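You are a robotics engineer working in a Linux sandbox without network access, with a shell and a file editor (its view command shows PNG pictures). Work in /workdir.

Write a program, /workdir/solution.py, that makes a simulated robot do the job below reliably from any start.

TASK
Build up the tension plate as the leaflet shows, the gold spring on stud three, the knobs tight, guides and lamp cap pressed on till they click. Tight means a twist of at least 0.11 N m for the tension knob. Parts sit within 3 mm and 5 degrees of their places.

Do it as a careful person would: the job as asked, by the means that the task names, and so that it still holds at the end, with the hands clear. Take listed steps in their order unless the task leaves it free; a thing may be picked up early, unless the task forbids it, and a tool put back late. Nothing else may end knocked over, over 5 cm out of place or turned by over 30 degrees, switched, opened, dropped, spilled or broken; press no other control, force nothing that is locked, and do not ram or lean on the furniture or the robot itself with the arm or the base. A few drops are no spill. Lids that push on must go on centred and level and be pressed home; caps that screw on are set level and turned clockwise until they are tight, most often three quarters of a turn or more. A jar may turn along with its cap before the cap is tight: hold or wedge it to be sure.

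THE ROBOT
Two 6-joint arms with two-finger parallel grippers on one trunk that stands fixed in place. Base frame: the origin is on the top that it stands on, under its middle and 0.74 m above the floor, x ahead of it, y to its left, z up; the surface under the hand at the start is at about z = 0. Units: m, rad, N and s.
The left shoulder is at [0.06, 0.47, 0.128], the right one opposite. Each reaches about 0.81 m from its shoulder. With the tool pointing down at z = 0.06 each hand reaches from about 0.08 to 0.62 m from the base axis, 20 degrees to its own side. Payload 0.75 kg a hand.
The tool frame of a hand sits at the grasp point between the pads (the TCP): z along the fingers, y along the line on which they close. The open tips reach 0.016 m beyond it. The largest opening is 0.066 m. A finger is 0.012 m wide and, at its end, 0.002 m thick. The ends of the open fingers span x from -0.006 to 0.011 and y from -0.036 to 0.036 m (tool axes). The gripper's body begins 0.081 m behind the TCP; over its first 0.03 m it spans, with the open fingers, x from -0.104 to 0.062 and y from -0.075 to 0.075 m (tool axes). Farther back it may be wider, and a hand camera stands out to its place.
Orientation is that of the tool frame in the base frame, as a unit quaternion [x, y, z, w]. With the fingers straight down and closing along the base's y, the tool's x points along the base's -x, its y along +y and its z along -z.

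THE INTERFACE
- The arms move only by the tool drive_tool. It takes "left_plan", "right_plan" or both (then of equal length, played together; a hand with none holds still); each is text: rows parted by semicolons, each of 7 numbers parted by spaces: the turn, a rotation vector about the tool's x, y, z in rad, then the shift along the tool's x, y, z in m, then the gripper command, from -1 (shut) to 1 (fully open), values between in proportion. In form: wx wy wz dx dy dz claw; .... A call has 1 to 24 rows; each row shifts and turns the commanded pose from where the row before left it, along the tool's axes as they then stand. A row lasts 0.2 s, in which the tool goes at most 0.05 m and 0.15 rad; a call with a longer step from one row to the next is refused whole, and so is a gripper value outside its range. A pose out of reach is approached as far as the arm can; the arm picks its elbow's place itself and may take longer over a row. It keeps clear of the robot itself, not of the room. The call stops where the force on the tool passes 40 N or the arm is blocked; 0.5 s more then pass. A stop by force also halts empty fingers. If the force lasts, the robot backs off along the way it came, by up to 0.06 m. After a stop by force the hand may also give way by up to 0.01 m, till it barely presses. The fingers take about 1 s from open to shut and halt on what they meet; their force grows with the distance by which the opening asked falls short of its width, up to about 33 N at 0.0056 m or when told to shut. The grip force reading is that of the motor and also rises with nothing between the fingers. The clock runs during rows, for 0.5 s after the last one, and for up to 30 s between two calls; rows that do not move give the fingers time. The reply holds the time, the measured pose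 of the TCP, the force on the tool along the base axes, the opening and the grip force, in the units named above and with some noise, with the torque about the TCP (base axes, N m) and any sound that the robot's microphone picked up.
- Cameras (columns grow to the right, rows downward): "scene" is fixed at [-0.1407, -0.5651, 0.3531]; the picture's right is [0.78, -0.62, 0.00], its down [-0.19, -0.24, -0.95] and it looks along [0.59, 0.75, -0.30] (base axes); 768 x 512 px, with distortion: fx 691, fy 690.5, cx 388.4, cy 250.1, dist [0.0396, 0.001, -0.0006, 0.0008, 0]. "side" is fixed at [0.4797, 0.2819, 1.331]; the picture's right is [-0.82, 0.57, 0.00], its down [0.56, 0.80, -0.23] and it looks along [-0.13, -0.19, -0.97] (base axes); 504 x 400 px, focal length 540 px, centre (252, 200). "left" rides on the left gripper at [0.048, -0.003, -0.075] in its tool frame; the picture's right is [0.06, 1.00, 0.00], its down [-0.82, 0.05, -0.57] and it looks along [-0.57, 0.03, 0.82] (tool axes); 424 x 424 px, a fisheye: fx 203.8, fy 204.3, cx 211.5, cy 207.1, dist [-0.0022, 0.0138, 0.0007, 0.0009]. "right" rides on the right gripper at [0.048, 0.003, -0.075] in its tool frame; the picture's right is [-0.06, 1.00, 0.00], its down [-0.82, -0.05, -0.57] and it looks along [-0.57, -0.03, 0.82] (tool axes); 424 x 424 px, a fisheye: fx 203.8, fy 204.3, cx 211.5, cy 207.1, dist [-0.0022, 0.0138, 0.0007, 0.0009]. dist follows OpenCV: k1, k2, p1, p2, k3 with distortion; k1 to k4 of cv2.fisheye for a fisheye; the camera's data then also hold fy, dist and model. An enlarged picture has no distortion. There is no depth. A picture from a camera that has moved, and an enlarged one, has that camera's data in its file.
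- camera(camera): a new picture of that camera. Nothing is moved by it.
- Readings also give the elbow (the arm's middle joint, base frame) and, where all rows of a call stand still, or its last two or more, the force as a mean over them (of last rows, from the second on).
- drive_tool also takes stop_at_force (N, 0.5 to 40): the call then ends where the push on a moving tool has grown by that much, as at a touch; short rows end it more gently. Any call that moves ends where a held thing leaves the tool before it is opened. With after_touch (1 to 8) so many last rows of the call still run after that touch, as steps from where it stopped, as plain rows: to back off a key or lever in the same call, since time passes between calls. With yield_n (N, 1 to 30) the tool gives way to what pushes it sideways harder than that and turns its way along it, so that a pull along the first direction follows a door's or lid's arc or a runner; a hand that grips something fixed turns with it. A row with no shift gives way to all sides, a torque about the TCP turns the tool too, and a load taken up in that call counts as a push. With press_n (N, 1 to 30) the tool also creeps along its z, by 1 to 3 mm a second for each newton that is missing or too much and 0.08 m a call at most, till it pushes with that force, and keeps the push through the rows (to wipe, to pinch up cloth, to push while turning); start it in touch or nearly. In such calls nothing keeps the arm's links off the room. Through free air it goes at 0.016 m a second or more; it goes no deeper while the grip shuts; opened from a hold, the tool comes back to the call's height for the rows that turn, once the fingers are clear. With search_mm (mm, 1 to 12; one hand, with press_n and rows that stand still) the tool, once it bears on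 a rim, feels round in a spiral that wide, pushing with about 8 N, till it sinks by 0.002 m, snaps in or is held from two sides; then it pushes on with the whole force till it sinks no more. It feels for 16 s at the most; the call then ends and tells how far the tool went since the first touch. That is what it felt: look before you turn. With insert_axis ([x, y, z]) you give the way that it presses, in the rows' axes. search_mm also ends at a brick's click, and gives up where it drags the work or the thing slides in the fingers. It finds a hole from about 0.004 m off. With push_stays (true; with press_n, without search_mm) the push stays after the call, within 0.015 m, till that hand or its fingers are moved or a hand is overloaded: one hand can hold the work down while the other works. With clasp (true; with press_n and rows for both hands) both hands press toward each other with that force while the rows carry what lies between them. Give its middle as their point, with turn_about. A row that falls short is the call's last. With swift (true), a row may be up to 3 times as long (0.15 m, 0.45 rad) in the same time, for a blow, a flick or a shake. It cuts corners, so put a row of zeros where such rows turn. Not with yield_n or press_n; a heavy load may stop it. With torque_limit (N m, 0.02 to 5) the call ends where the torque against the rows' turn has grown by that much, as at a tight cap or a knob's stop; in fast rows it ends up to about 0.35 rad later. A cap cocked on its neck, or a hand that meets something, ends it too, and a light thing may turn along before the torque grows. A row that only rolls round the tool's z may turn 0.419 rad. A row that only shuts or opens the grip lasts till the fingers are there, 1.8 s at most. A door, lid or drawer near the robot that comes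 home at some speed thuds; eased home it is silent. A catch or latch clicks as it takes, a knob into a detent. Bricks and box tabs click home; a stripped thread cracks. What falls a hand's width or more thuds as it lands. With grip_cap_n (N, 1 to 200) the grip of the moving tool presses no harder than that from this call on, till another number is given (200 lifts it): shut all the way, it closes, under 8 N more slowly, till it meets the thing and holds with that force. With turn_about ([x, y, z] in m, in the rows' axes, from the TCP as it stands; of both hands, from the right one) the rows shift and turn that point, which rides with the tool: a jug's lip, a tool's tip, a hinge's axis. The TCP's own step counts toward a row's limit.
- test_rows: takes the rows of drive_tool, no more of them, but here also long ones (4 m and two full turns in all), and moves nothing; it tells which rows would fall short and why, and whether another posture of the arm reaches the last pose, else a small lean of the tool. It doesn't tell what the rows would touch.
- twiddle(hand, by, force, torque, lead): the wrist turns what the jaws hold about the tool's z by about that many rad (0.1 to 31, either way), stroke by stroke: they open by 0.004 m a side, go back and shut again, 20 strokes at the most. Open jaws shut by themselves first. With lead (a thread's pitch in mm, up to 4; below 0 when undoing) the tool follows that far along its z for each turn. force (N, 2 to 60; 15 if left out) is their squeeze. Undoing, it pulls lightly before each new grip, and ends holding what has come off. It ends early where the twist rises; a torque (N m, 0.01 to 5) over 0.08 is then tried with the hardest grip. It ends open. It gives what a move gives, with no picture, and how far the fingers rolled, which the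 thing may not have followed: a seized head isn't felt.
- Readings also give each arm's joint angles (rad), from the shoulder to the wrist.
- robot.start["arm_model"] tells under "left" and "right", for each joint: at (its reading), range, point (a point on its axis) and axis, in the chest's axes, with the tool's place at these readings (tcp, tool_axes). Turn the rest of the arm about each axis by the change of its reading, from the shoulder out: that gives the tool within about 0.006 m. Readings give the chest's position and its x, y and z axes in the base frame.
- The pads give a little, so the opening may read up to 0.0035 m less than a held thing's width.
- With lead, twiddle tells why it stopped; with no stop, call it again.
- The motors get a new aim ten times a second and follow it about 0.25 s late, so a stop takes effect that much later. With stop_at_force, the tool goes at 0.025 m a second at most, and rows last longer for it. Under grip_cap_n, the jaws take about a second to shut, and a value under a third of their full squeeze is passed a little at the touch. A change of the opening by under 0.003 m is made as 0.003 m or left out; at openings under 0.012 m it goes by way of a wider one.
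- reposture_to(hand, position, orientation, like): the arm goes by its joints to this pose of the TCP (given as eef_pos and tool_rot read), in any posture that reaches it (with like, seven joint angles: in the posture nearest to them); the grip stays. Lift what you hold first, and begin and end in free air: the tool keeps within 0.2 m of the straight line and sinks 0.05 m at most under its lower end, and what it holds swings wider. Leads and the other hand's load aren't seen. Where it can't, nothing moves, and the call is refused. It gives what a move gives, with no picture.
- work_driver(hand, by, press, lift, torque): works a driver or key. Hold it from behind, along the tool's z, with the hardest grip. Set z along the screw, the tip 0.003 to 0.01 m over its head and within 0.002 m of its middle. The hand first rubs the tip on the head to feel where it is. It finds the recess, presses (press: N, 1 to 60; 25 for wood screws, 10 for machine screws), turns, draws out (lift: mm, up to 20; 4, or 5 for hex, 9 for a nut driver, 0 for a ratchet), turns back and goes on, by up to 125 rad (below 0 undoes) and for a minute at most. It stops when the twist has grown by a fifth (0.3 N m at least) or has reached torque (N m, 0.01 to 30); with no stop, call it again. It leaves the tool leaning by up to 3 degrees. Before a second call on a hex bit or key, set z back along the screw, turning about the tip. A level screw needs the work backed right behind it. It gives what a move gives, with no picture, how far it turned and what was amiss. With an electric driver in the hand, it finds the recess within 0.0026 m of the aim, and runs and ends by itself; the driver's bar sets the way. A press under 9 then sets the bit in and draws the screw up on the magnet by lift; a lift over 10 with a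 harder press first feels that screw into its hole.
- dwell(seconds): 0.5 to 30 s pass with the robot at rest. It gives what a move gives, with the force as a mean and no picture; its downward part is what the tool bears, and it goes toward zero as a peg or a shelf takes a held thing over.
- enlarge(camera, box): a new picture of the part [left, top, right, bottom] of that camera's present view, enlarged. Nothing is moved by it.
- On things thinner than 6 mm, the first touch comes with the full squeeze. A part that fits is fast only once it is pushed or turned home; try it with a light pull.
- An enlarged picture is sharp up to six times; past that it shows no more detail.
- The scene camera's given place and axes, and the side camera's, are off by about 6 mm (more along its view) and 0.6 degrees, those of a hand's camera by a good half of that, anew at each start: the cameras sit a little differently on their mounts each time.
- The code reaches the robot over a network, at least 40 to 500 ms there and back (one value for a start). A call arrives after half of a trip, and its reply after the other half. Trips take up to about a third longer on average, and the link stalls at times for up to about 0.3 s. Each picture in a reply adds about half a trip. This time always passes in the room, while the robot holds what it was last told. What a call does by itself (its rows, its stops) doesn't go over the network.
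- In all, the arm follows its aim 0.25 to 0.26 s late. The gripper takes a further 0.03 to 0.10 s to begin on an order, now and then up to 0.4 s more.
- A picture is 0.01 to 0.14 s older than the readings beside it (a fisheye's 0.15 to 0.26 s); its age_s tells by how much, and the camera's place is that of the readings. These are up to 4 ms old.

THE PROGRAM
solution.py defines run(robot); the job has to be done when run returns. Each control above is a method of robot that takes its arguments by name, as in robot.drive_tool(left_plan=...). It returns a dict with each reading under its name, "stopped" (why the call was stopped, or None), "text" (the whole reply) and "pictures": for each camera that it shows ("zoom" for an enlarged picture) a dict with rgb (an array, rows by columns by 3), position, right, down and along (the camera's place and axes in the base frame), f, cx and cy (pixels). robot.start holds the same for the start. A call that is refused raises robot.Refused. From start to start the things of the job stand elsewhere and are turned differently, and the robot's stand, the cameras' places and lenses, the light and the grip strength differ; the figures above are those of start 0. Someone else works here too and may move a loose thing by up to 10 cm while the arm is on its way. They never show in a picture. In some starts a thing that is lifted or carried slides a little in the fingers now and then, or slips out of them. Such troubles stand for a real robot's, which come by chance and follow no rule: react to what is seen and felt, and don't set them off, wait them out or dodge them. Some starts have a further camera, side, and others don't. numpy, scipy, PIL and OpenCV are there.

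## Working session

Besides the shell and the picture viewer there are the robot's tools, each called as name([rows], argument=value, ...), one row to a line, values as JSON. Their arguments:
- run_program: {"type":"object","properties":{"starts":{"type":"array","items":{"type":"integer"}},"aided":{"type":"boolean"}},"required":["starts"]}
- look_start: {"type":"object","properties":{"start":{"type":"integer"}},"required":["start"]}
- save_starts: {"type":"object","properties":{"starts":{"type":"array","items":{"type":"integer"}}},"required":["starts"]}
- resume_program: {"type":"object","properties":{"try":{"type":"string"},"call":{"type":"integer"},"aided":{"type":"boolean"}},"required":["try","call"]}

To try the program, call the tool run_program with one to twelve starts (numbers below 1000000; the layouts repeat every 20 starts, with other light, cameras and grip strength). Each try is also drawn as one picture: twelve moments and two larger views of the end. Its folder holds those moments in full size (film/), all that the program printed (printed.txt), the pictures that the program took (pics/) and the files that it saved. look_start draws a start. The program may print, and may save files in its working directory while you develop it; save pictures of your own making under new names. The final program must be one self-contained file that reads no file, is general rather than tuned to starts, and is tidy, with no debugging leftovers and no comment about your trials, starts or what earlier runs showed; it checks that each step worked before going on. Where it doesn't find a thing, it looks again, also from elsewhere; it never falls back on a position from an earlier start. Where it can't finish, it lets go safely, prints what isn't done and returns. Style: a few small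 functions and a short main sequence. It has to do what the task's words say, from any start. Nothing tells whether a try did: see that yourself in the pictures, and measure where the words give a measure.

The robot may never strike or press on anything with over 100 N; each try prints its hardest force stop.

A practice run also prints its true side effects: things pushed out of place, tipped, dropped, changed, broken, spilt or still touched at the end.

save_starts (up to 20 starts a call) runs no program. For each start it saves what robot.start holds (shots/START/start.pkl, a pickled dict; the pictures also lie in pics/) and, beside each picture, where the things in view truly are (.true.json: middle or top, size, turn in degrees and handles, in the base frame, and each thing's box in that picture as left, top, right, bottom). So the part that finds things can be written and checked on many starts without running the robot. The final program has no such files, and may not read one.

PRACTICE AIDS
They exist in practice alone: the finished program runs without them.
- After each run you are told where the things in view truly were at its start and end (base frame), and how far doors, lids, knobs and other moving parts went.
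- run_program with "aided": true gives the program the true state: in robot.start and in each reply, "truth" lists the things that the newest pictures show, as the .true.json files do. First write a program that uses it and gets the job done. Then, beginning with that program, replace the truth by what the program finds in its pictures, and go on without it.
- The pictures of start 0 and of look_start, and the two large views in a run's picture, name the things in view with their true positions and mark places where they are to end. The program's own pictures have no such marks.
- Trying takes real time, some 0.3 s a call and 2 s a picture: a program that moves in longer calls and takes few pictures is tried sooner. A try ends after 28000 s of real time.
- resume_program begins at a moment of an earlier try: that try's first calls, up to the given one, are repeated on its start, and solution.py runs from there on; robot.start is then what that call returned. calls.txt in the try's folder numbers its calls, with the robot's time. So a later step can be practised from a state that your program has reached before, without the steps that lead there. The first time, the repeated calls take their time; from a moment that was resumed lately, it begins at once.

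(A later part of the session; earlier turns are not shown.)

```bash
cd /workdir && cat solution.py | head -700
```

```text
"""Builds up the tension plate with both arms, guided by the hand cameras.

The arms first look over the bench and calibrate themselves on the plate. Then, in the leaflet's order, each part is
found, picked up, passed from hand to hand if it has to be stood upright, set on its stud or hole and checked by eye.
Knobs are screwed down until the wrist feels them tight; guides and lamp cap are pressed until they click. After any
trouble the hands are cleared, the bench is looked at anew and the step is tried again.
"""
from collections import namedtuple
from copy import copy
from itertools import cycle, product

import cv2
import numpy as np
from scipy.spatial.transform import Rotation

UP = np.array([0., 0., 1.])
DOWN = np.diag([-1., 1., -1.])      # tool axes with the fingers straight down
GRIP = np.array([.0034, 0., .016])  # middle of the fingertips in the tool frame
YAWS = np.arange(-12, 12) * np.pi / 12


# ---------------------------------------------------------------- geometry

def frame(R=None, p=(0, 0, 0)):
    T = np.eye(4)
    if R is not None:
        T[:3, :3] = R
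    T[:3, 3] = p
    return T


def rot(v):
    return cv2.Rodrigues(np.asarray(v, float))[0]


def rotvec(R):
    return Rotation.from_matrix(R).as_rotvec()


def inv(T):
    return frame(T[:3, :3].T, -T[:3, :3].T @ T[:3, 3])


def carry(T, points):
    """Points given in the frame T, in its parent's frame; T may be a stack of poses."""
    if T.ndim > 2:
        return points @ T[..., :3, :3].swapaxes(-1, -2) + T[..., None, :3, 3]
    return np.asarray(points) @ T[:3, :3].T + T[:3, 3]


def nudge(T, x):
    """T shifted by x[:3] and turned by x[3:] in its own axes."""
    return T @ frame(rot(x[3:6]), x[:3])


def gap(A, B):
    """The nudge that takes A to B."""
    D = inv(A) @ B
    return np.r_[D[:3, 3], rotvec(D[:3, :3])]


def raised(T, height):
    return frame(p=UP * height) @ T


def turned(T, v, about):
    """T turned by the base-frame rotation vector v about a base-frame point."""
    R = rot(v)
    return frame(R, about - R @ about) @ T


def unit(v):
    return v / (np.linalg.norm(v, axis=-1, keepdims=True) + 1e-12)


def angle(a, b):
    return np.arctan2(np.linalg.norm(np.cross(a, b)), np.dot(a, b))


def flat_distance(a, b):
    return np.linalg.norm((np.asarray(a) - b)[..., :2], axis=-1)


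def hanging(p, yaw=0., pitch=0.):
    """Tool pose with the fingers down at p."""
    return frame(rot(UP * yaw) @ DOWN @ rot([0, pitch, 0]), p)


def cube(middle, half):
    return middle + half * np.array(list(product((-1, 1), repeat=3)))


def spread(shift, turn):
    """Covariance of a pose that is uncertain by these shifts and turns."""
    return np.diag(np.r_[np.ones(3) * shift, np.ones(3) * turn] ** 2)


def solve(residual, x, steps=4):
    """Gauss-Newton on a vector of residuals; returns x and its information matrix."""
    for _ in range(steps):
        r = residual(x)
        J = np.array([(residual(x + 1e-6 * e) - r) / 1e-6 for e in np.eye(len(x))]).T
        x = x - np.linalg.solve(J.T @ J, J.T @ r)
    return x, J.T @ J


# ---------------------------------------------------------------- pictures

class View:
    """One picture of a hand camera, with the joint readings it was taken at."""

    def __init__(self, arm, picture):
        self.arm, self.lens = arm, picture
        self.rgb = cv2.GaussianBlur(picture['rgb'].astype(np.float32), (0, 0), .6)
        self.read = arm.ik(camera_pose(picture) @ inv(arm.given_mount), arm.read)

    @property
    def tool(self):
        return self.arm.fk(self.read + self.arm.offset)

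    @property
    def eye(self):
        return self.tool @ self.arm.mount

    def sample(self, uv, image=None):
        image = self.rgb if image is None else image
        at = np.asarray(uv, np.float32).reshape(-1, uv.shape[-2], 2)
        out = cv2.remap(image, at[..., 0], at[..., 1], cv2.INTER_CUBIC, borderMode=cv2.BORDER_REPLICATE)
        return out.reshape(uv.shape[:-1] + image.shape[2:])

    def shows(self, P):
        uv = project(self.lens, P)
        size = np.array(self.rgb.shape[1::-1])
        return np.all((uv > 4) & (uv < size - 5), axis=-1) & (unit(P)[..., 2] > .5)

    def plan(self, T, xs, ys):
        """The picture spread on the xy plane of the base-frame pose T, and where it is valid."""
        X, Y = np.meshgrid(xs, ys)
        P = carry(inv(self.eye) @ T, np.dstack([X, Y, 0 * X]))
        return self.sample(project(self.lens, P)), self.shows(P)


def camera_pose(picture):
    axes = np.array([picture['right'], picture['down'], picture['along']]).T
    return frame(Rotation.from_matrix(axes).as_matrix(), picture['position'])


def project(lens, P):
    """Pixels of camera-frame points."""
    centre = [lens['cx'], lens['cy']]
    if lens.get('model') != 'fisheye':
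        return P[..., :2] / np.maximum(P[..., 2:], 1e-6) * lens['f'] + centre
    r = np.linalg.norm(P[..., :2], axis=-1, keepdims=True) + 1e-12
    t = np.arctan2(r, P[..., 2:])
    t = t * (1 + sum(k * t ** (2 * i + 2) for i, k in enumerate(lens['dist'])))
    return P[..., :2] / r * t * [lens['f'], lens['fy']] + centre


# ---------------------------------------------------------------- arms

JOINTS = [0, 1, 3, 4, 5, 6]
SLACK = np.array([4, 10, 5, 4, 3, 5]) * 1e-3  # how far friction lets each joint trail its command
STIFFNESS = np.array([80, 265, 227, 60, 90, 15])  # of each joint, N m per rad
UPPER_ARM, FOREARM, HAND = .3058, .3, .2
STRETCH = .599                                 # longest distance from shoulder to wrist
LEAFLETS = .53                                 # x of the foot of the leaflets, which lean away from the robot
SAFE = .125                                    # TCP height at which a held part clears the work
BODY = np.array([[x, y, z] for z in (-.081, -.14) for side in (-1, 1) for x, y in
                 [(-.104, .03 * side), (-.07, .03 * side), (-.03, .075 * side), (.03, .075 * side), (.062, .03 * side),
                  (.083 * side - .021, 0)]])


def finger_points(opening, backs):
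    """Points on the fingers at these distances from their tips, in the tool frame."""
    return np.array([GRIP + [(.005 + .25 * back) * i, (opening / 2 + thickness) * j, -back]
                     for back in backs for thickness in (0, .002 + .4 * back) for i in (-1, 0, 1) for j in (-1, 1)])


def room_around(T):
    """How far the gripper's body stays from the leaflets, the trunk, the bench and the clutter at its ends."""
    x, y, z = np.moveaxis(carry(T, BODY), -1, 0)
    return np.min([LEAFLETS + .25 * z - x, np.hypot(x, y) - .06, z - .035, np.maximum(.33 - np.abs(y), z - .07)], (0, -1))


class Arm:
    """An arm, moved in true poses: its readings corrected by the calibrated joint offsets."""

    def __init__(self, robot, side):
        self.robot, self.side, self.sign = robot, side, 1 if side == 'left' else -1
        model, chest = robot.start['arm_model'][side], np.array(robot.start['chest position'])
        self.home = np.array(model['at'])[JOINTS]
        self.points = np.array(model['point'])[JOINTS] + chest
        self.axes = unit(np.array(model['axis'])[JOINTS])
        self.limits = np.array(model['range'])[JOINTS]
        axes = Rotation.from_matrix(np.array(model['tool_axes']).T).as_matrix()
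        self.home_tool = frame(axes, model['tcp'] + chest)
        self.shoulder = self.points[1]
        self.mirror = np.array([-self.sign, 1, 1, -self.sign, 1, -self.sign])
        self.lens = robot.start['pictures'][side]
        self.given_mount = self.mount = inv(self.home_tool) @ camera_pose(self.lens)
        self.offset, self.lead, self.claw = np.zeros(6), np.zeros(6), 1.
        self.load, self.clicks = None, 0
        self.note(robot.start)

    def fk(self, q, jacobian=False):
        T, axes, points = np.eye(4), [], []
        for axis, point, turn in zip(self.axes, self.points, q - self.home):
            axes.append(T[:3, :3] @ axis)
            points.append(carry(T, point))
            R = rot(axis * turn)
            T = T @ frame(R, point - R @ point)
        T = T @ self.home_tool
        if not jacobian:
            return T
        return T, np.vstack([np.cross(axes, T[:3, 3] - points).T, np.transpose(axes)])

    def ik(self, T, q):
        for _ in range(60):
            F, J = self.fk(q, True)
            miss = np.r_[T[:3, 3] - F[:3, 3], rotvec(T[:3, :3] @ F[:3, :3].T)]
            if np.abs(miss).max() < 1e-6:
                break
            step = np.linalg.solve(J.T @ J + 1e-7 * np.eye(6), J.T @ miss)
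            q = q + step * min(1, .3 / np.abs(step).max())
        return q

    def wrist(self, T):
        return T[..., :3, 3] - HAND * T[..., :3, 2] - self.shoulder

    def leaned(self, T, reach=STRETCH, about=GRIP):
        """T, leaned about one of its points just so far that the wrist is within reach of the shoulder."""
        tips = carry(T, about)
        for _ in range(200):
            if np.linalg.norm(self.wrist(T)) <= reach:
                break
            T = turned(T, .004 * unit(np.cross(T[:3, 2], tips - self.shoulder)), tips)
        return T

    def rough_postures(self, poses):
        """The elbow-up joint angles of an ideal arm for a stack of poses."""
        x, y, z = self.wrist(poses).T
        bend = np.arccos(np.clip((x * x + y * y + z * z - UPPER_ARM ** 2 - FOREARM ** 2) / (2 * UPPER_ARM * FOREARM), -1, 1))
        heading = np.arctan2(y, x)
        pitch = np.arctan2(np.hypot(x, y), z) + np.arctan2(UPPER_ARM * np.sin(bend), FOREARM + UPPER_ARM * np.cos(bend))
        M = Rotation.from_euler('ZY', np.c_[heading, pitch]).inv().as_matrix() @ poses[:, :3, :3]
        return np.c_[heading, pitch - bend - .196, bend + .196, np.arctan2(M[:, 1, 2], M[:, 0, 2]),
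                     np.arccos(np.clip(M[:, 2, 2], -1, 1)), np.arctan2(M[:, 2, 1], -M[:, 2, 0])] * self.mirror

    def allows(self, q, margin):
        read = q - self.offset
        inside = np.all((read > self.limits[:, 0] + margin) & (read < self.limits[:, 1] - margin), axis=-1)
        return inside & (q[..., 4] > .15 + margin) & (np.abs(q[..., 3]) < 2.1 - margin)

    def posture(self, T):
        """The joint angles for T, or None if it is out of reach."""
        if np.linalg.norm(self.wrist(T)) > STRETCH + 1e-4:
            return None
        q = self.ik(T, self.rough_postures(T[None])[0])
        return q if self.allows(q, .03) and np.abs(gap(self.fk(q), T)).max() < 1e-4 else None

    def strain(self, poses):
        """How hard each pose is for this arm: 0 is easy, and it is infinite out of reach."""
        stretch, q = np.linalg.norm(self.wrist(poses), axis=-1), self.rough_postures(poses)
        cost = np.maximum(stretch - .54, 0) / .01 + np.maximum(stretch - .575, 0) / .002 + np.maximum(.8 - q[:, 4], 0) / .08
        return np.where((stretch < .594) & self.allows(q, .25), cost, np.inf)

    def note(self, reply):
        self.reply = reply
        self.clicks += 'snap' in str(reply.get('heard'))
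        T = frame(Rotation.from_quat(self.reading('tool_rot')).as_matrix(), self.reading('eef_pos'))
        self.read = self.ik(T, np.array(self.reading('joint angles'))[JOINTS])

    def reading(self, name):
        return self.reply[f'{self.side}_{name}']

    @property
    def q(self):
        return self.read + self.offset

    @property
    def pose(self):
        return self.fk(self.q)

    @property
    def wrench(self):
        return np.r_[self.reading('ft_force'), self.reading('moment')]

    def push(self, way=-UP):
        """The force with which the hand bears this way."""
        return -way @ self.reading('ft_force')

    def drive(self, rows, hold=0, **options):
        """Play rows of (turn, shift) and then stand still for `hold` rows."""
        rows = list(rows) + [np.zeros(6)] * hold
        plan = ';'.join(' '.join(f'{x:.4f}' for x in (*row, self.claw)) for row in rows)
        self.note(self.robot.drive_tool(**{f'{self.side}_plan': plan}, **options))
        if self.load is not None and 'left the tool' in str(self.reply['stopped']):
            self.load = None
            raise Trouble(f'a part slipped out of the {self.side} hand')
        return self.reply['stopped']

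    def follow(self, path, **options):
        """Go through a list of postures, leading each joint by its friction."""
        for first in range(0, len(path), 22):
            command, last, lead, rows = self.fk(self.read + self.lead), self.read, self.lead.copy(), []
            for q in path[first:first + 22]:
                q = q - self.offset
                lead += np.clip(4 * np.abs(q - last) / SLACK, 0, 1) * (.9 * SLACK * np.sign(q - last) - lead)
                step, last = gap(command, self.fk(q + lead)), q
                step = np.round(step / max(1, np.linalg.norm(step[:3]) / .049, np.linalg.norm(step[3:]) / .148), 4)
                command = nudge(command, step)
                rows.append(np.roll(step, 3))
            stopped = self.drive(rows, hold=2 * (first + 22 >= len(path)), **options)
            self.lead = np.clip(last + lead - self.read, -SLACK, SLACK) * (not stopped)
            if stopped:
                return stopped

    def line(self, start, goal):
        """Postures that take the TCP straight from one posture to another."""
        a, b = self.fk(start)[:3, 3], self.fk(goal)[:3, 3]
        turn = np.abs(goal - start)
        n = int(max(np.linalg.norm(b - a) / .03, turn.sum() / .17, turn.max() / .09)) + 1
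        path = []
        for t in np.arange(1, n) / n:
            q = start + (goal - start) * t
            path.append(self.ik(self.leaned(frame(self.fk(q)[:3, :3], a + (b - a) * t)), q))
        return path + [goal]

    def path(self, *poses):
        """Postures that lead through the poses on straight lines."""
        path = [self.q]
        for T in poses:
            q = self.posture(self.leaned(T))
            if q is None:
                raise Trouble(f'a pose is out of the {self.side} arm\'s reach')
            path += self.line(path[-1], q)
        return path[1:]

    def move(self, *poses):
        self.must(self.follow(self.path(*poses)))

    def drawn_in(self, T):
        """T, moved over the middle of the bench and turned along with the arm."""
        p = np.clip(T[:3, 3], [.23, -1, .17], [.4, 1, 1])
        before, after = (np.arctan2(*(point - self.shoulder)[1::-1]) for point in (T[:3, 3], p))
        return frame(rot(UP * (after - before)) @ T[:3, :3], p)

    def travel(self, T):
        """Go to T by way of a height that clears everything on the bench."""
        here = self.pose
        ends = [raised(P, max(SAFE - P[2, 3], 0)) for P in (here, T)]
        path = self.path(*ends, T)
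        if min(room_around(self.fk(q)) for q in path) < min(0, room_around(here), room_around(T)) - .002:
            path = self.path(ends[0], *map(self.drawn_in, ends), ends[1], T)
        self.must(self.follow(path))

    def must(self, stopped):
        if stopped:
            raise Trouble(f'the {self.side} arm was {stopped}')

    def shift(self, by, rows=1, hold=1, **options):
< truncated lines 362-405 >
...       self.move(*(frame(p=by * t) @ self.pose for t in (.04, .08, .14, .22, .35, .6, 1)))

    def set_jaws(self, opening, force=200):
        self.claw = float(np.clip(opening / .033 - 1, -1, 1))
        rest, self.lead = gap(self.fk(self.read + self.lead), self.fk(self.read)), np.zeros(6)
        self.drive([np.roll(rest, 3)], hold=6, grip_cap_n=force)

    def park(self):
        rest = hanging([.3, .45 * self.sign, .26])
        if np.linalg.norm(gap(self.pose, rest)[:3]) > .03:
            self.travel(rest)

    def look(self, points=None, margin=6):
        """A picture: the whole view, or enlarged on these base-frame points."""
        if points is None:
            view = View(self, self.robot.camera(camera=self.side)['pictures'][self.side])
        else:
            uv = project(self.lens, carry(inv(self.pose @ self.mount), points))
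            middle, half = (uv.min(0) + uv.max(0)) / 2, max(np.ptp(uv, axis=0).max() / 2 + margin, 30)
            box = np.clip([*(middle - half), *(middle + half)], 0, 424)
            view = View(self, self.robot.enlarge(camera=self.side, box=box.tolist())['pictures']['zoom'])
        self.lead, self.read = np.clip(self.lead + self.read - view.read, -SLACK, SLACK), view.read
        return view


class Trouble(Exception):
    """A step did not go as planned."""


# ---------------------------------------------------------------- fitting shapes to pictures

def edge_normals(view, T, points, tangents):
    uv = project(view.lens, carry(T, points))
    along = unit(project(view.lens, carry(T, points + 1e-5 * tangents)) - uv)
    return uv, np.c_[-along[:, 1], along[:, 0]]


def fit_edges(view, T, edges, strength, doubt, windows, swell=.1):
    """Refine the camera-frame pose T of a shape on the edges seen near its outline.

    edges(T) gives outline points and tangents, strength(inner, outer) rates a colour step, doubt is the
    covariance of T and swell how many pixels too large or small the shape may look. Returns the pose,
    its covariance and, for each outline point, whether an edge lies on it."""
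    start, x, prior = T, np.zeros(7), np.linalg.cholesky(np.linalg.inv(doubt)).T
    for window in windows:
        points, tangents = edges(T)
        uv, normals = edge_normals(view, T, points, tangents)
        s = np.arange(-window - 2, window + 2.01, .5)
        across = uv[:, None] + (s[None, :, None] + x[6]) * normals[:, None]
        colours = np.mean([view.sample(across + t * normals[:, None, ::-1] * [1, -1]) for t in range(-2, 3)], axis=0)
        rating = strength(colours[:, :-4], colours[:, 4:])
        best = np.clip((rating * (1 - .3 * (s[2:-2] / window) ** 2)).argmax(1), 1, len(s) - 6)
        a, m, c = (rating[np.arange(len(best)), best + k] for k in (-1, 0, 1))
        reach = x[6] + s[best + 2] + .25 * np.clip((a - c) / np.minimum(a - 2 * m + c, -1e-6), -2, 2)
        found = (m > 1) & (m >= np.maximum(a, c)) & view.shows(carry(T, points))
        seen = uv + normals * reach[:, None]

        def miss(x):
            return ((project(view.lens, carry(nudge(start, x), points)) - seen) * normals).sum(1) + x[6]

        for scale in (window / 2, window / 4, window / 6, window / 6):
            weight = found / np.sqrt(1 + (miss(x) / scale) ** 2) / (window / 3)
            x, information = solve(lambda x: np.r_[miss(x) * weight, prior @ x[:6], x[6] / swell], x, 1)
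        T = nudge(start, x)
    return T, np.linalg.inv(information)[:6, :6], found & (np.abs(miss(x)) < windows[-1] / 3)


def finger_edges(opening):
    """The end and the far edge of both pads, in the tool frame."""
    points, tangents, t = [], [], np.linspace(.15, .85, 14)[:, None]
    for side in (-1, 1):
        y = side * (opening / 2 - .0001)
        corners = np.array([[.0083, y, .016], [-.0015, y, .016], [-.0049, y + side * .0009, .006]])
        for a, b in zip(corners, corners[1:]):
            points.append(a + (b - a) * t)
            tangents.append(np.tile(side * (b - a), (len(t), 1)))
    return np.vstack(points), unit(np.vstack(tangents))


def finger_step(inner, outer):
    return np.log((outer.max(-1) + 10) / (inner.max(-1) + 10)) / .15


def measure_mount(arm):
    """The nudges of the given mount to where the hand's camera truly sits: one if it sees its fingertips clearly."""
    points, tangents = finger_edges(arm.reading('opening'))
    view, T = arm.look(carry(arm.pose, points), 20), inv(arm.given_mount)
    normals = 4 * edge_normals(view, T, points, tangents)[1]
    shifts = np.mgrid[-10:11, -10:11, -20:21:2].reshape(3, -1).T * .001
    uv = project(view.lens, carry(T, points) + shifts[:, None])
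    score = np.clip(finger_step(view.sample(uv - normals), view.sample(uv + normals)), 0, 5).mean(1)
    doubt, roll = spread(.005, 1e-5), .012 * unit(arm.given_mount[:3, 3] - GRIP)
    doubt[3:, 3:] += np.outer(roll, roll)
    T, _, on = fit_edges(view, frame(p=shifts[score.argmax()]) @ T, lambda _: (points, tangents), finger_step, doubt, (8, 6, 4, 2, 2))
    return [gap(arm.given_mount, inv(T))] * bool(on.reshape(4, -1).mean(1).min() > .6)


# ---------------------------------------------------------------- the plate

PLATE_TOP, PLATE_HALF = .030, np.array([.115, .06])
STUDS = np.array([[-.078, .018, 0], [-.012, .018, 0], [.054, .018, 0]])
HOLES = np.array([[-.078, -.036, 0], [-.012, -.036, 0], [.054, -.036, 0]])
LAMP = np.array([.096, -.032, 0])
STUD_HEIGHT = .042
SIDES = np.array([[1, 0, 0], [0, 1, 0], [-1, 0, 0], [0, -1, 0]])


def plate_outline():
    corners = np.array([[-1, -1, 0], [1, -1, 0], [1, 1, 0], [-1, 1, 0], [-1, -1, 0]]) * [*PLATE_HALF, 0]
    points, tangents = [], []
    for a, b in zip(corners, corners[1:]):
        steps = np.arange(.005, np.linalg.norm(b - a) - .004, .003)[:, None]
        points.append(a + unit(b - a) * steps)
        tangents.append(np.tile(unit(b - a), (len(steps), 1)))
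    return np.vstack(points), np.vstack(tangents)


RIM, RIM_ALONG = plate_outline()


def plate_step(inner, outer):
    pale = (inner[..., 2] > .66 * inner[..., 0]) & (inner[..., 2] > 60)
    return (inner[..., 2] - outer[..., 2]) / 8 * (pale & (outer.max(-1) > .3 * inner.max(-1)))


def search_plate(view, centre, span, yaws):
    """The best score and place for a pale rectangle of the plate's size on darker wood."""
    grid = np.arange(-span - .15, span + .15, .003)
    rgb, valid = view.plan(frame(p=[*centre[:2], PLATE_TOP]), grid, grid)
    pale = np.clip((rgb[..., 2] / (rgb[..., 0] + 1) - .7) / .08, -1, 1) * (valid & (rgb.max(2) > 55))
    X, Y = np.meshgrid(*[np.arange(-47, 48) * .003] * 2)
    best = (-1, 0, 0, 0)
    for yaw in yaws:
        out = np.maximum(np.abs(X * np.cos(yaw) + Y * np.sin(yaw)) - PLATE_HALF[0],
                         np.abs(Y * np.cos(yaw) - X * np.sin(yaw)) - PLATE_HALF[1])
        inner, outer = (out < 0) * (1 + 2. * (out > -.012)), (out > 0) & (out < .014)
        pattern = (.6 * inner / inner.sum() - .4 * outer / outer.sum()).astype(np.float32)
        _, score, _, (i, j) = cv2.minMaxLoc(cv2.matchTemplate(pale.astype(np.float32), pattern, cv2.TM_CCORR))
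        best = max(best, (score, centre[0] + grid[i + 47], centre[1] + grid[j + 47], yaw))
    return best[0], frame(rot(UP * best[3]), [best[1], best[2], PLATE_TOP])


def fit_plate(view, plate, doubt=spread((.02, .02, .01), .07), windows=(12, 12, 8, 5, 3, 2, 1.5, 1.5)):
    """The plate's camera-frame pose, its covariance and the share of each side that was seen."""
    T, doubt, on = fit_edges(view, inv(view.eye) @ plate, lambda _: (RIM, RIM_ALONG), plate_step, doubt, windows)
    return T, doubt, np.array([on[RIM_ALONG @ d > .5].mean() for d in SIDES])


def right_way_round(view, T):
    """T or its half turn, whichever has the dark holes and lamp stub where they belong."""
    marks = np.vstack([HOLES, LAMP, LAMP + UP * .005])
    options = [T, T @ frame(rot(UP * np.pi))]
    return min(options, key=lambda T: view.sample(project(view.lens, carry(T, marks))).mean())


def heading(T):
    return np.arctan2(T[1, 0], T[0, 0])


def rim_in_view(arm, plate, poses):
    """For each tool pose, the share of the plate's long and short sides that its camera sees past the fingers."""
    P = np.array([carry(inv(T @ arm.mount) @ plate, RIM) for T in poses])
    u, v = np.moveaxis(project(arm.lens, P) - [arm.lens['cx'], arm.lens['cy']], -1, 0)
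    seen = (np.hypot(u, v) < 195) & (v < -10)
    sides = np.array([seen[:, RIM_ALONG @ d > .5].mean(1) for d in SIDES])
    return np.minimum(sides[::2].max(0), sides[1::2].max(0))


# ---------------------------------------------------------------- calibration

STATIONS = [(.27, .45, .21, 0), (.41, .45, .21, -.2), (.41, .26, .21, -.2), (.39, .08, .21, -.2), (.31, .12, .23, -.1),
            (.24, .07, .22, .15), (.15, .22, .21, .1), (.27, .26, .21, .1)]
RANDOM = np.random.default_rng(0)


def sweep(arm, aside=0.):
    """Pictures of this arm's half of the bench, taken this far aside from the usual places.
    The camera's mount is measured on the way if it is not yet known."""
    views, nudges, arm.claw = [], [], 1.
    for x, y, z, pitch in STATIONS:
        arm.travel(hanging([x - abs(aside) / 2, (y + aside) * arm.sign, z], 10 * aside * arm.sign, pitch))
        views.append(arm.look())
        if arm.mount is arm.given_mount and x < .4 and len(nudges) < 3:
            nudges += measure_mount(arm)
    if nudges:
        arm.mount = nudge(arm.given_mount, np.mean(nudges, axis=0))
    return views


def viewpoints(arm, plate):
    """Postures from which the arm's camera sees the whole plate past its fingers."""
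    found = []
    for _ in range(30000):
        lean = np.r_[RANDOM.normal(0, .35, 2), 0]
        p = plate[:3, 3] * [1, 1, 0] + RANDOM.uniform([-.2, -.3, .14], [.1, .3, .26])
        T = turned(hanging(p, RANDOM.uniform(-np.pi, np.pi)), lean, p)
        P = carry(inv(T @ arm.mount) @ plate, RIM[::8])
        u, v = (project(arm.lens, P) - [arm.lens['cx'], arm.lens['cy']]).T
        clear = (np.hypot(u, v) < 185) & ((v < -42) | (np.abs(u) < 45))
        if carry(T, BODY)[:, 2].min() > .125 and clear.mean() > .9 and np.linalg.norm(lean) < .7 and P[:, 2].mean() < .33 and room_around(T) > .035:
            q = arm.posture(T)
            if q is not None and arm.allows(q, .2) and np.linalg.norm(arm.wrist(T)) < .59:
                found.append(q)
            if len(found) == 60:
                break
    return found


class Calibration:
    """Joint offsets and camera mounts of both arms and the plate's pose, fitted to views of the plate."""
    ARM = np.array([.05] * 6 + [.0004, .0004, .001] + [.007] * 3)
    SPREAD = np.r_[ARM, ARM, .05, .05, .003, .02, .02, .3]

    def __init__(self, arms, plate):
        self.arms, self.first_plate, self.plate = arms, plate, plate
        self.mounts = [arm.mount for arm in arms]
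        self.x, self.information, self.sights = np.zeros(30), np.diag(self.SPREAD ** -2.), []

    def parts(self, x, arm):
        k = self.arms.index(arm)
        mount = nudge(frame(p=GRIP), x[12 * k + 6:12 * k + 12]) @ frame(p=-GRIP) @ self.mounts[k]
        return x[12 * k:12 * k + 6], mount, nudge(self.first_plate, x[24:])

    def predict(self, x, arm, read):
        offset, mount, plate = self.parts(x, arm)
        return inv(arm.fk(read + offset) @ mount) @ plate

    def doubt(self, arm, read):
        """Covariance of the plate's pose as this arm would see it."""
        T = self.predict(self.x, arm, read)
        J = np.array([gap(T, self.predict(self.x + 1e-6 * e, arm, read)) / 1e-6 for e in np.eye(30)]).T
        return J @ np.linalg.solve(self.information, J.T)

    def misses(self, x):
        return [weight @ gap(T, self.predict(x, arm, read)) for arm, read, T, weight in self.sights]

    def add(self, view):
        """Take in a view if it shows all four sides of the plate."""
        _, guess = search_plate(view, self.plate[:3, 3], .06, heading(self.plate) + np.arange(-.2, .21, .04))
        for start in (self.plate, guess):
            T, doubt, sides = fit_plate(view, start)
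            if sides.min() > .4 and sides.mean() > .7:
                break
        else:
            return False
        noise = .5 * doubt + spread(.0002, .001)
        self.sights.append((view.arm, view.read, T, np.linalg.cholesky(np.linalg.inv(noise)).T))
        view.arm.white = np.median(view.sample(project(view.lens, carry(T, .9 * RIM))), axis=0)
        trust = np.ones(len(self.sights))
        for _ in range(3):
            self.x, self.information = solve(
                lambda x: np.r_[(np.array(self.misses(x)) * trust[:, None]).ravel(), x / self.SPREAD], self.x, 1)
            trust = 1 / np.sqrt(1 + np.square(self.misses(self.x)).sum(1) / 30)
        for arm in self.arms:
            arm.offset, arm.mount, self.plate = self.parts(self.x, arm)
        return True

    def extend(self, arm, count=8):
        """Look at the plate from the postures in which the arm is known least."""
        options, noise = viewpoints(arm, self.plate), spread(.0003, .002)
        while count and options:
            gain = [np.linalg.slogdet(self.doubt(arm, q - arm.offset) + noise)[1] for q in options]
            arm.travel(arm.fk(options.pop(int(np.argmax(gain)))))
            count -= self.add(arm.look(carry(self.plate, RIM), 25))
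        if count or np.median(np.square(self.misses(self.x)).sum(1)) > 60:
            raise Trouble('the plate could not be seen well enough to calibrate')


def find_plate(bench, views):
    """The plate's rough pose from the view that shows it best. If none shows all of it, it is looked at anew."""
    for attempt in range(6):
        found = [(*search_plate(view, [.3, .05], .36, np.arange(0, np.pi, .06)), view) for view in views]
        found.sort(key=lambda f: -f[0])
        for score, plate, view in found:
            T, _, sides = fit_plate(view, plate)
            if score > .35 and sides.min() > .3:
                P = view.eye @ right_way_round(view, T)
                return frame(rot(UP * heading(P)), [P[0, 3], P[1, 3], PLATE_TOP])
        arm, views = bench.use(bench.arms[attempt % 2]), []
        for q in viewpoints(arm, found[0][1])[attempt::20]:
            arm.travel(arm.fk(q))
            views.append(arm.look())
        views.append(found[0][2])
    raise Trouble('the plate was not found')


# ---------------------------------------------------------------- the parts

class Kind:
    """A round part. Its outline and the circles on its top and bottom are given as (radius, height) in mm from the
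    end that goes down; hold is the height at which the fingertips take it, tone its colour as `tones` gives it."""

    def __init__(self, name, colour, tone, outline, top, bottom, hold):
        self.name, self.colour, self.tone, self.hold = name, colour, np.array(tone), hold / 1000
        self.rings = [(r / 1000, h / 1000, side) for side, rings in ((1, top), (-1, bottom)) for r, h in rings]
        self.outline = np.array([(0, outline[0][1]), *outline, (0, outline[-1][1])]) / 1000
```

```bash
cd /workdir && for d in runs/038_*; do echo "== $d"; cat $d/printed.txt; done; ls runs/038_* | head -20
```

```text
== runs/038_start400
done: felt washer on stud 1
done: felt washer on stud 2
done: felt washer on stud 3
done: tension disc on stud 1
done: tension disc on stud 2
done: tension disc on stud 3
done: spring seat on stud 1
done: spring seat on stud 2
done: spring seat on stud 3
done: silver spring on stud 1
done: silver spring on stud 2
done: gold spring on stud 3
done: tension knob on stud 1
tension knob on stud 2: the tension knob is no longer where it was
done: tension knob on stud 2
done: tension knob on stud 3
done: thread guide in hole 1
done: thread guide in hole 2
done: thread guide in hole 3
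done: lamp cap
== runs/038_start402
done: felt washer on stud 1
done: felt washer on stud 2
done: felt washer on stud 3
done: tension disc on stud 1
done: tension disc on stud 2
done: tension disc on stud 3
done: spring seat on stud 1
done: spring seat on stud 2
done: spring seat on stud 3
silver spring on stud 1: the silver spring is no longer where it was
done: silver spring on stud 1
done: silver spring on stud 2
done: gold spring on stud 3
done: tension knob on stud 1
done: tension knob on stud 2
done: tension knob on stud 3
done: thread guide in hole 1
done: thread guide in hole 2
done: thread guide in hole 3
done: lamp cap
== runs/038_start404
done: felt washer on stud 1
done: felt washer on stud 2
done: felt washer on stud 3
done: tension disc on stud 1
done: tension disc on stud 2
done: tension disc on stud 3
done: spring seat on stud 1
done: spring seat on stud 2
done: spring seat on stud 3
done: silver spring on stud 1
done: silver spring on stud 2
done: gold spring on stud 3
done: tension knob on stud 1
done: tension knob on stud 2
done: tension knob on stud 3
done: thread guide in hole 1
done: thread guide in hole 2
done: thread guide in hole 3
done: lamp cap
== runs/038_start405
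done: felt washer on stud 1
done: felt washer on stud 2
felt washer on stud 3: a part slipped out of the left hand
done: felt washer on stud 3
done: tension disc on stud 1
done: tension disc on stud 2
done: tension disc on stud 3
done: spring seat on stud 1
done: spring seat on stud 2
done: spring seat on stud 3
done: silver spring on stud 1
done: silver spring on stud 2
done: gold spring on stud 3
done: tension knob on stud 1
done: tension knob on stud 2
tension knob on stud 3: the tension knob is no longer where it was
done: tension knob on stud 3
done: thread guide in hole 1
thread guide in hole 2: the fingers did not get round the thread guide
done: thread guide in hole 2
thread guide in hole 3: a part slipped out of the right hand
done: thread guide in hole 3
done: lamp cap
== runs/038_start406
done: felt washer on stud 1
done: felt washer on stud 2
done: felt washer on stud 3
done: tension disc on stud 1
done: tension disc on stud 2
done: tension disc on stud 3
done: spring seat on stud 1
done: spring seat on stud 2
done: spring seat on stud 3
done: silver spring on stud 1
done: silver spring on stud 2
done: gold spring on stud 3
tension knob on stud 1: the knob is not between the fingers
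done: tension knob on stud 1
done: tension knob on stud 2
done: tension knob on stud 3
thread guide in hole 1: the fingers did not get round the thread guide
done: thread guide in hole 1
done: thread guide in hole 2
done: thread guide in hole 3
done: lamp cap
== runs/038_start407
done: felt washer on stud 1
done: felt washer on stud 2
felt washer on stud 3: a part slipped out of the left hand
done: felt washer on stud 3
done: tension disc on stud 1
done: tension disc on stud 2
done: tension disc on stud 3
done: spring seat on stud 1
done: spring seat on stud 2
done: spring seat on stud 3
done: silver spring on stud 1
done: silver spring on stud 2
done: gold spring on stud 3
done: tension knob on stud 1
done: tension knob on stud 2
done: tension knob on stud 3
done: thread guide in hole 1
done: thread guide in hole 2
done: thread guide in hole 3
done: lamp cap
== runs/038_start409
done: felt washer on stud 1
done: felt washer on stud 2
done: felt washer on stud 3
done: tension disc on stud 1
done: tension disc on stud 2
done: tension disc on stud 3
done: spring seat on stud 1
done: spring seat on stud 2
done: spring seat on stud 3
done: silver spring on stud 1
done: silver spring on stud 2
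done: gold spring on stud 3
done: tension knob on stud 1
done: tension knob on stud 2
done: tension knob on stud 3
done: thread guide in hole 1
done: thread guide in hole 2
done: thread guide in hole 3
done: lamp cap
== runs/038_start410
done: felt washer on stud 1
done: felt washer on stud 2
done: felt washer on stud 3
done: tension disc on stud 1
done: tension disc on stud 2
done: tension disc on stud 3
done: spring seat on stud 1
done: spring seat on stud 2
done: spring seat on stud 3
done: silver spring on stud 1
done: silver spring on stud 2
done: gold spring on stud 3
done: tension knob on stud 1
done: tension knob on stud 2
tension knob on stud 3: the knob is not between the fingers
done: tension knob on stud 3
done: thread guide in hole 1
done: thread guide in hole 2
done: thread guide in hole 3
done: lamp cap
== runs/038_start413
done: felt washer on stud 1
done: felt washer on stud 2
done: felt washer on stud 3
done: tension disc on stud 1
done: tension disc on stud 2
done: tension disc on stud 3
done: spring seat on stud 1
done: spring seat on stud 2
done: spring seat on stud 3
done: silver spring on stud 1
done: silver spring on stud 2
done: gold spring on stud 3
done: tension knob on stud 1
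done: tension knob on stud 2
tension knob on stud 3: the knob is not between the fingers
done: tension knob on stud 3
done: thread guide in hole 1
done: thread guide in hole 2
thread guide in hole 3: the fingers did not get round the thread guide
done: thread guide in hole 3
done: lamp cap
== runs/038_start414
done: felt washer on stud 1
done: felt washer on stud 2
done: felt washer on stud 3
done: tension disc on stud 1
done: tension disc on stud 2
done: tension disc on stud 3
done: spring seat on stud 1
done: spring seat on stud 2
done: spring seat on stud 3
done: silver spring on stud 1
silver spring on stud 2: the silver spring is no longer where it was
done: silver spring on stud 2
done: gold spring on stud 3
tension knob on stud 1: a part slipped out of the left hand
tension knob on stud 1: a part slipped out of the right hand
done: tension knob on stud 1
done: tension knob on stud 2
done: tension knob on stud 3
done: thread guide in hole 1
done: thread guide in hole 2
done: thread guide in hole 3
done: lamp cap
== runs/038_start416
done: felt washer on stud 1
done: felt washer on stud 2
done: felt washer on stud 3
done: tension disc on stud 1
done: tension disc on stud 2
done: tension disc on stud 3
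done: spring seat on stud 1
done: spring seat on stud 2
done: spring seat on stud 3
done: silver spring on stud 1
done: silver spring on stud 2
done: gold spring on stud 3
done: tension knob on stud 1
done: tension knob on stud 2
done: tension knob on stud 3
done: thread guide in hole 1
done: thread guide in hole 2
done: thread guide in hole 3
done: lamp cap
== runs/038_start417
done: felt washer on stud 1
done: felt washer on stud 2
done: felt washer on stud 3
done: tension disc on stud 1
done: tension disc on stud 2
done: tension disc on stud 3
done: spring seat on stud 1
done: spring seat on stud 2
done: spring seat on stud 3
done: silver spring on stud 1
done: silver spring on stud 2
done: gold spring on stud 3
done: tension knob on stud 1
done: tension knob on stud 2
done: tension knob on stud 3
done: thread guide in hole 1
done: thread guide in hole 2
done: thread guide in hole 3
done: lamp cap
runs/038_start400:
calls.txt
film
film.png
pics
printed.txt
solution.py

runs/038_start402:
calls.txt
film
film.png
pics
printed.txt
solution.py

runs/038_start404:
calls.txt
film
film.png
```

```bash
cd /workdir && grep -n "not between the fingers" solution.py; awk '/^def tighten/,/^def run/' solution.py | head -150; tail -70 solution.py
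```

```text
1606:        raise Trouble('the knob is not between the fingers')
def tighten(bench, step, rise):
    """Screw the knob down stroke by stroke with a light grip, and pull it tight once it gets stiff."""
    arm, T = bench.pivot(above(bench, step, step.foot + KNOB.hold)[:3, 3], GRIP[2], STROKE / 2, 100)
    arm.claw = KNOB.opening / .033 - 1
    arm.travel(raised(T, .035))
    refit_plate(bench, arm)
    middle, stiff = arm.read[5], False
    for _ in range(20):
        arm.must(arm.roll((middle - arm.read[5]) * arm.mirror[5] - STROKE / 2))
        centre_on_knob(arm, above(bench, step, step.foot + KNOB.hold + max(rise, -THREAD))[:3, 3])
        if stiff and pull_tight(arm):
            return release(arm)
        arm.set_jaws(0, 12)
        check_knob(arm)
        wound, span = arm.read[5], (middle - arm.read[5]) * arm.mirror[5] + STROKE / 2
        stiff = arm.roll(span, .3, span * PITCH / 2 / np.pi, torque_limit=.12) or rise < -THREAD - .001
        rise -= abs(arm.read[5] - wound) * PITCH / 2 / np.pi
        check_knob(arm)
        arm.set_jaws(KNOB.opening)
    raise Trouble('the knob does not get tight')


def press_home(bench, step):
    """Press on the part's top with the shut fingers, until it clicks."""
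    def top():
        return above(bench, step, step.foot + step.kind.height)[:3, 3]

    poses = frame(p=top()) @ SPINS @ PITCHES[:, None] @ frame(p=-GRIP)
    arm = bench.use(min(bench.arms, key=lambda arm: (bench.cost(arm, poses) + 20 * lean(poses)).min()))
    arm.claw = -1.
    arm.travel(raised(bench.easiest(arm, poses, 20 * lean(poses)), .035))
    refit_plate(bench, arm)
    arm.close_in(GRIP, top(), (22, 16, 12), 10)
    free = arm.wrench
    arm.close_in(GRIP, top(), (9, 7, 5, 3, 1, -1), 5)
    press(arm, GRIP, free, top()[2] - .004)
    arm.withdraw(UP * .05)


def clicked_home(bench, rise):
    return rise is not None and rise < .0035 and any(arm.clicks for arm in bench.arms)


def fasten(bench, step, rise):
    """Make a part fast that has been set on and sits this far above its foot height, and see that it is."""
    if step.kind is KNOB:
        tighten(bench, step, rise)
        rise = inspect(bench, step)
        done = rise is not None and rise < -THREAD / 2
    elif step.kind in PUSH_FITS:
        if not clicked_home(bench, rise):
            press_home(bench, step)
            rise = inspect(bench, step)
        done = clicked_home(bench, rise) or rise is not None and rise < .0007
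    else:
        done = rise < .0028
    if not done:
        raise Trouble(f'the {step.kind.name} does not sit home')


def clear_hands(bench):
    """Take both hands off the work; one that still holds a part keeps it. Gives that arm, if there is one."""
    for arm in bench.arms:
        if arm.reading('opening') < .002:
            arm.load = None
    holder = next((arm for arm in bench.arms if arm.load is not None), None)
    for arm in sorted(bench.arms, key=lambda arm: arm is holder):
        if arm is not holder:
            arm.load = None
            if arm.claw == -1 and arm.reading('opening') > .002:
                arm.set_jaws(arm.reading('opening') + .01)
        if arm.pose[2, 3] < SAFE or arm is not holder and abs(arm.pose[1, 3]) < .2:
            arm.withdraw(.05 * (UP if arm.pose[2, 3] < SAFE else -arm.pose[:3, 2]))
        if arm is not holder:
            arm.park()
    return holder


def recover(bench, step):
    """Get back to a known state after trouble. Gives an arm that can go on with the part it holds, if there is one."""
    holder = clear_hands(bench)
    moved = follow_plate(bench, bench.use(holder or bench.arms[0]))
    if holder and moved < .005:
        put_away(bench, holder, step.kind)
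    return holder if moved >= .005 else None


def carry_out(bench, step, again):
    """Do one step. When it is tried again, it goes on from whatever state it was left in."""
    arm = recover(bench, step) if again else None
    rise = inspect(bench, step) if again and not arm else None
    if rise is None:
        if again and not arm:
            survey(bench)
            if step.kind in SPRINGS:  # a spring can lodge on its seat, where the survey does not tell it apart
                bench.loose.append((step.kind, above(bench, step, step.foot + .016)[:3, 3]))
        for hand in bench.arms:
            hand.clicks = 0
        insert(bench, arm or fetch(bench, step), step, again)
        rise = inspect(bench, step)
    if rise is None:
        raise Trouble(f'the {step.kind.name} is not in its place')
    fasten(bench, step, rise)
    bench.done.append(step)


def prepare(bench):
    """Find the plate and the parts, and calibrate both arms on the plate."""
    views, aside = [], next(bench.asides)
    for arm in bench.arms:
        arm.offset, arm.mount = np.zeros(6), arm.given_mount
        arm.park()
    for arm in bench.arms[::-1]:
        views += sweep(bench.use(arm), aside)
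        if arm.mount is arm.given_mount:
            raise Trouble('the fingertips could not be seen')
    calibration = Calibration(bench.arms, find_plate(bench, views))
    for arm in bench.arms:
        calibration.extend(bench.use(arm))
    bench.plate = calibration.plate
    note_parts(bench, views)
    note_trays(bench)


def wind_up(bench, kind):
    """Put down a part that is still held and take both hands out of the way."""
    holder = clear_hands(bench)
    if holder:
        put_away(bench, holder, kind)
        holder.park()


def persist(name, tries, action):
    """Try an action until it goes through without trouble; it is told whether it is being tried again."""
    for attempt in range(tries):
        try:
            action(attempt > 0)
            return True
        except Exception as trouble:
            print(f'{name}: {trouble}')
    return False


def run(robot):
    moved = follow_plate(bench, bench.use(holder or bench.arms[0]))
    if holder and moved < .005:
        put_away(bench, holder, step.kind)
    return holder if moved >= .005 else None


def carry_out(bench, step, again):
    """Do one step. When it is tried again, it goes on from whatever state it was left in."""
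    arm = recover(bench, step) if again else None
    rise = inspect(bench, step) if again and not arm else None
    if rise is None:
        if again and not arm:
            survey(bench)
            if step.kind in SPRINGS:  # a spring can lodge on its seat, where the survey does not tell it apart
                bench.loose.append((step.kind, above(bench, step, step.foot + .016)[:3, 3]))
        for hand in bench.arms:
            hand.clicks = 0
        insert(bench, arm or fetch(bench, step), step, again)
        rise = inspect(bench, step)
    if rise is None:
        raise Trouble(f'the {step.kind.name} is not in its place')
    fasten(bench, step, rise)
    bench.done.append(step)


def prepare(bench):
    """Find the plate and the parts, and calibrate both arms on the plate."""
    views, aside = [], next(bench.asides)
    for arm in bench.arms:
        arm.offset, arm.mount = np.zeros(6), arm.given_mount
        arm.park()
    for arm in bench.arms[::-1]:
        views += sweep(bench.use(arm), aside)
        if arm.mount is arm.given_mount:
            raise Trouble('the fingertips could not be seen')
    calibration = Calibration(bench.arms, find_plate(bench, views))
    for arm in bench.arms:
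        calibration.extend(bench.use(arm))
    bench.plate = calibration.plate
    note_parts(bench, views)
    note_trays(bench)


def wind_up(bench, kind):
    """Put down a part that is still held and take both hands out of the way."""
    holder = clear_hands(bench)
    if holder:
        put_away(bench, holder, kind)
        holder.park()


def persist(name, tries, action):
    """Try an action until it goes through without trouble; it is told whether it is being tried again."""
    for attempt in range(tries):
        try:
            action(attempt > 0)
            return True
        except Exception as trouble:
            print(f'{name}: {trouble}')
    return False


def run(robot):
    bench, steps = Bench(robot), list(STEPS)
    if persist('looking round', 3, lambda again: prepare(bench)):
        while steps and persist(steps[0].name, 8, lambda again: carry_out(bench, steps[0], again)):
            print('done:', steps.pop(0).name)
    persist('clearing the hands', 3, lambda again: wind_up(bench, steps and steps[0].kind))
    for step in steps:
        print('NOT DONE:', step.name)
```

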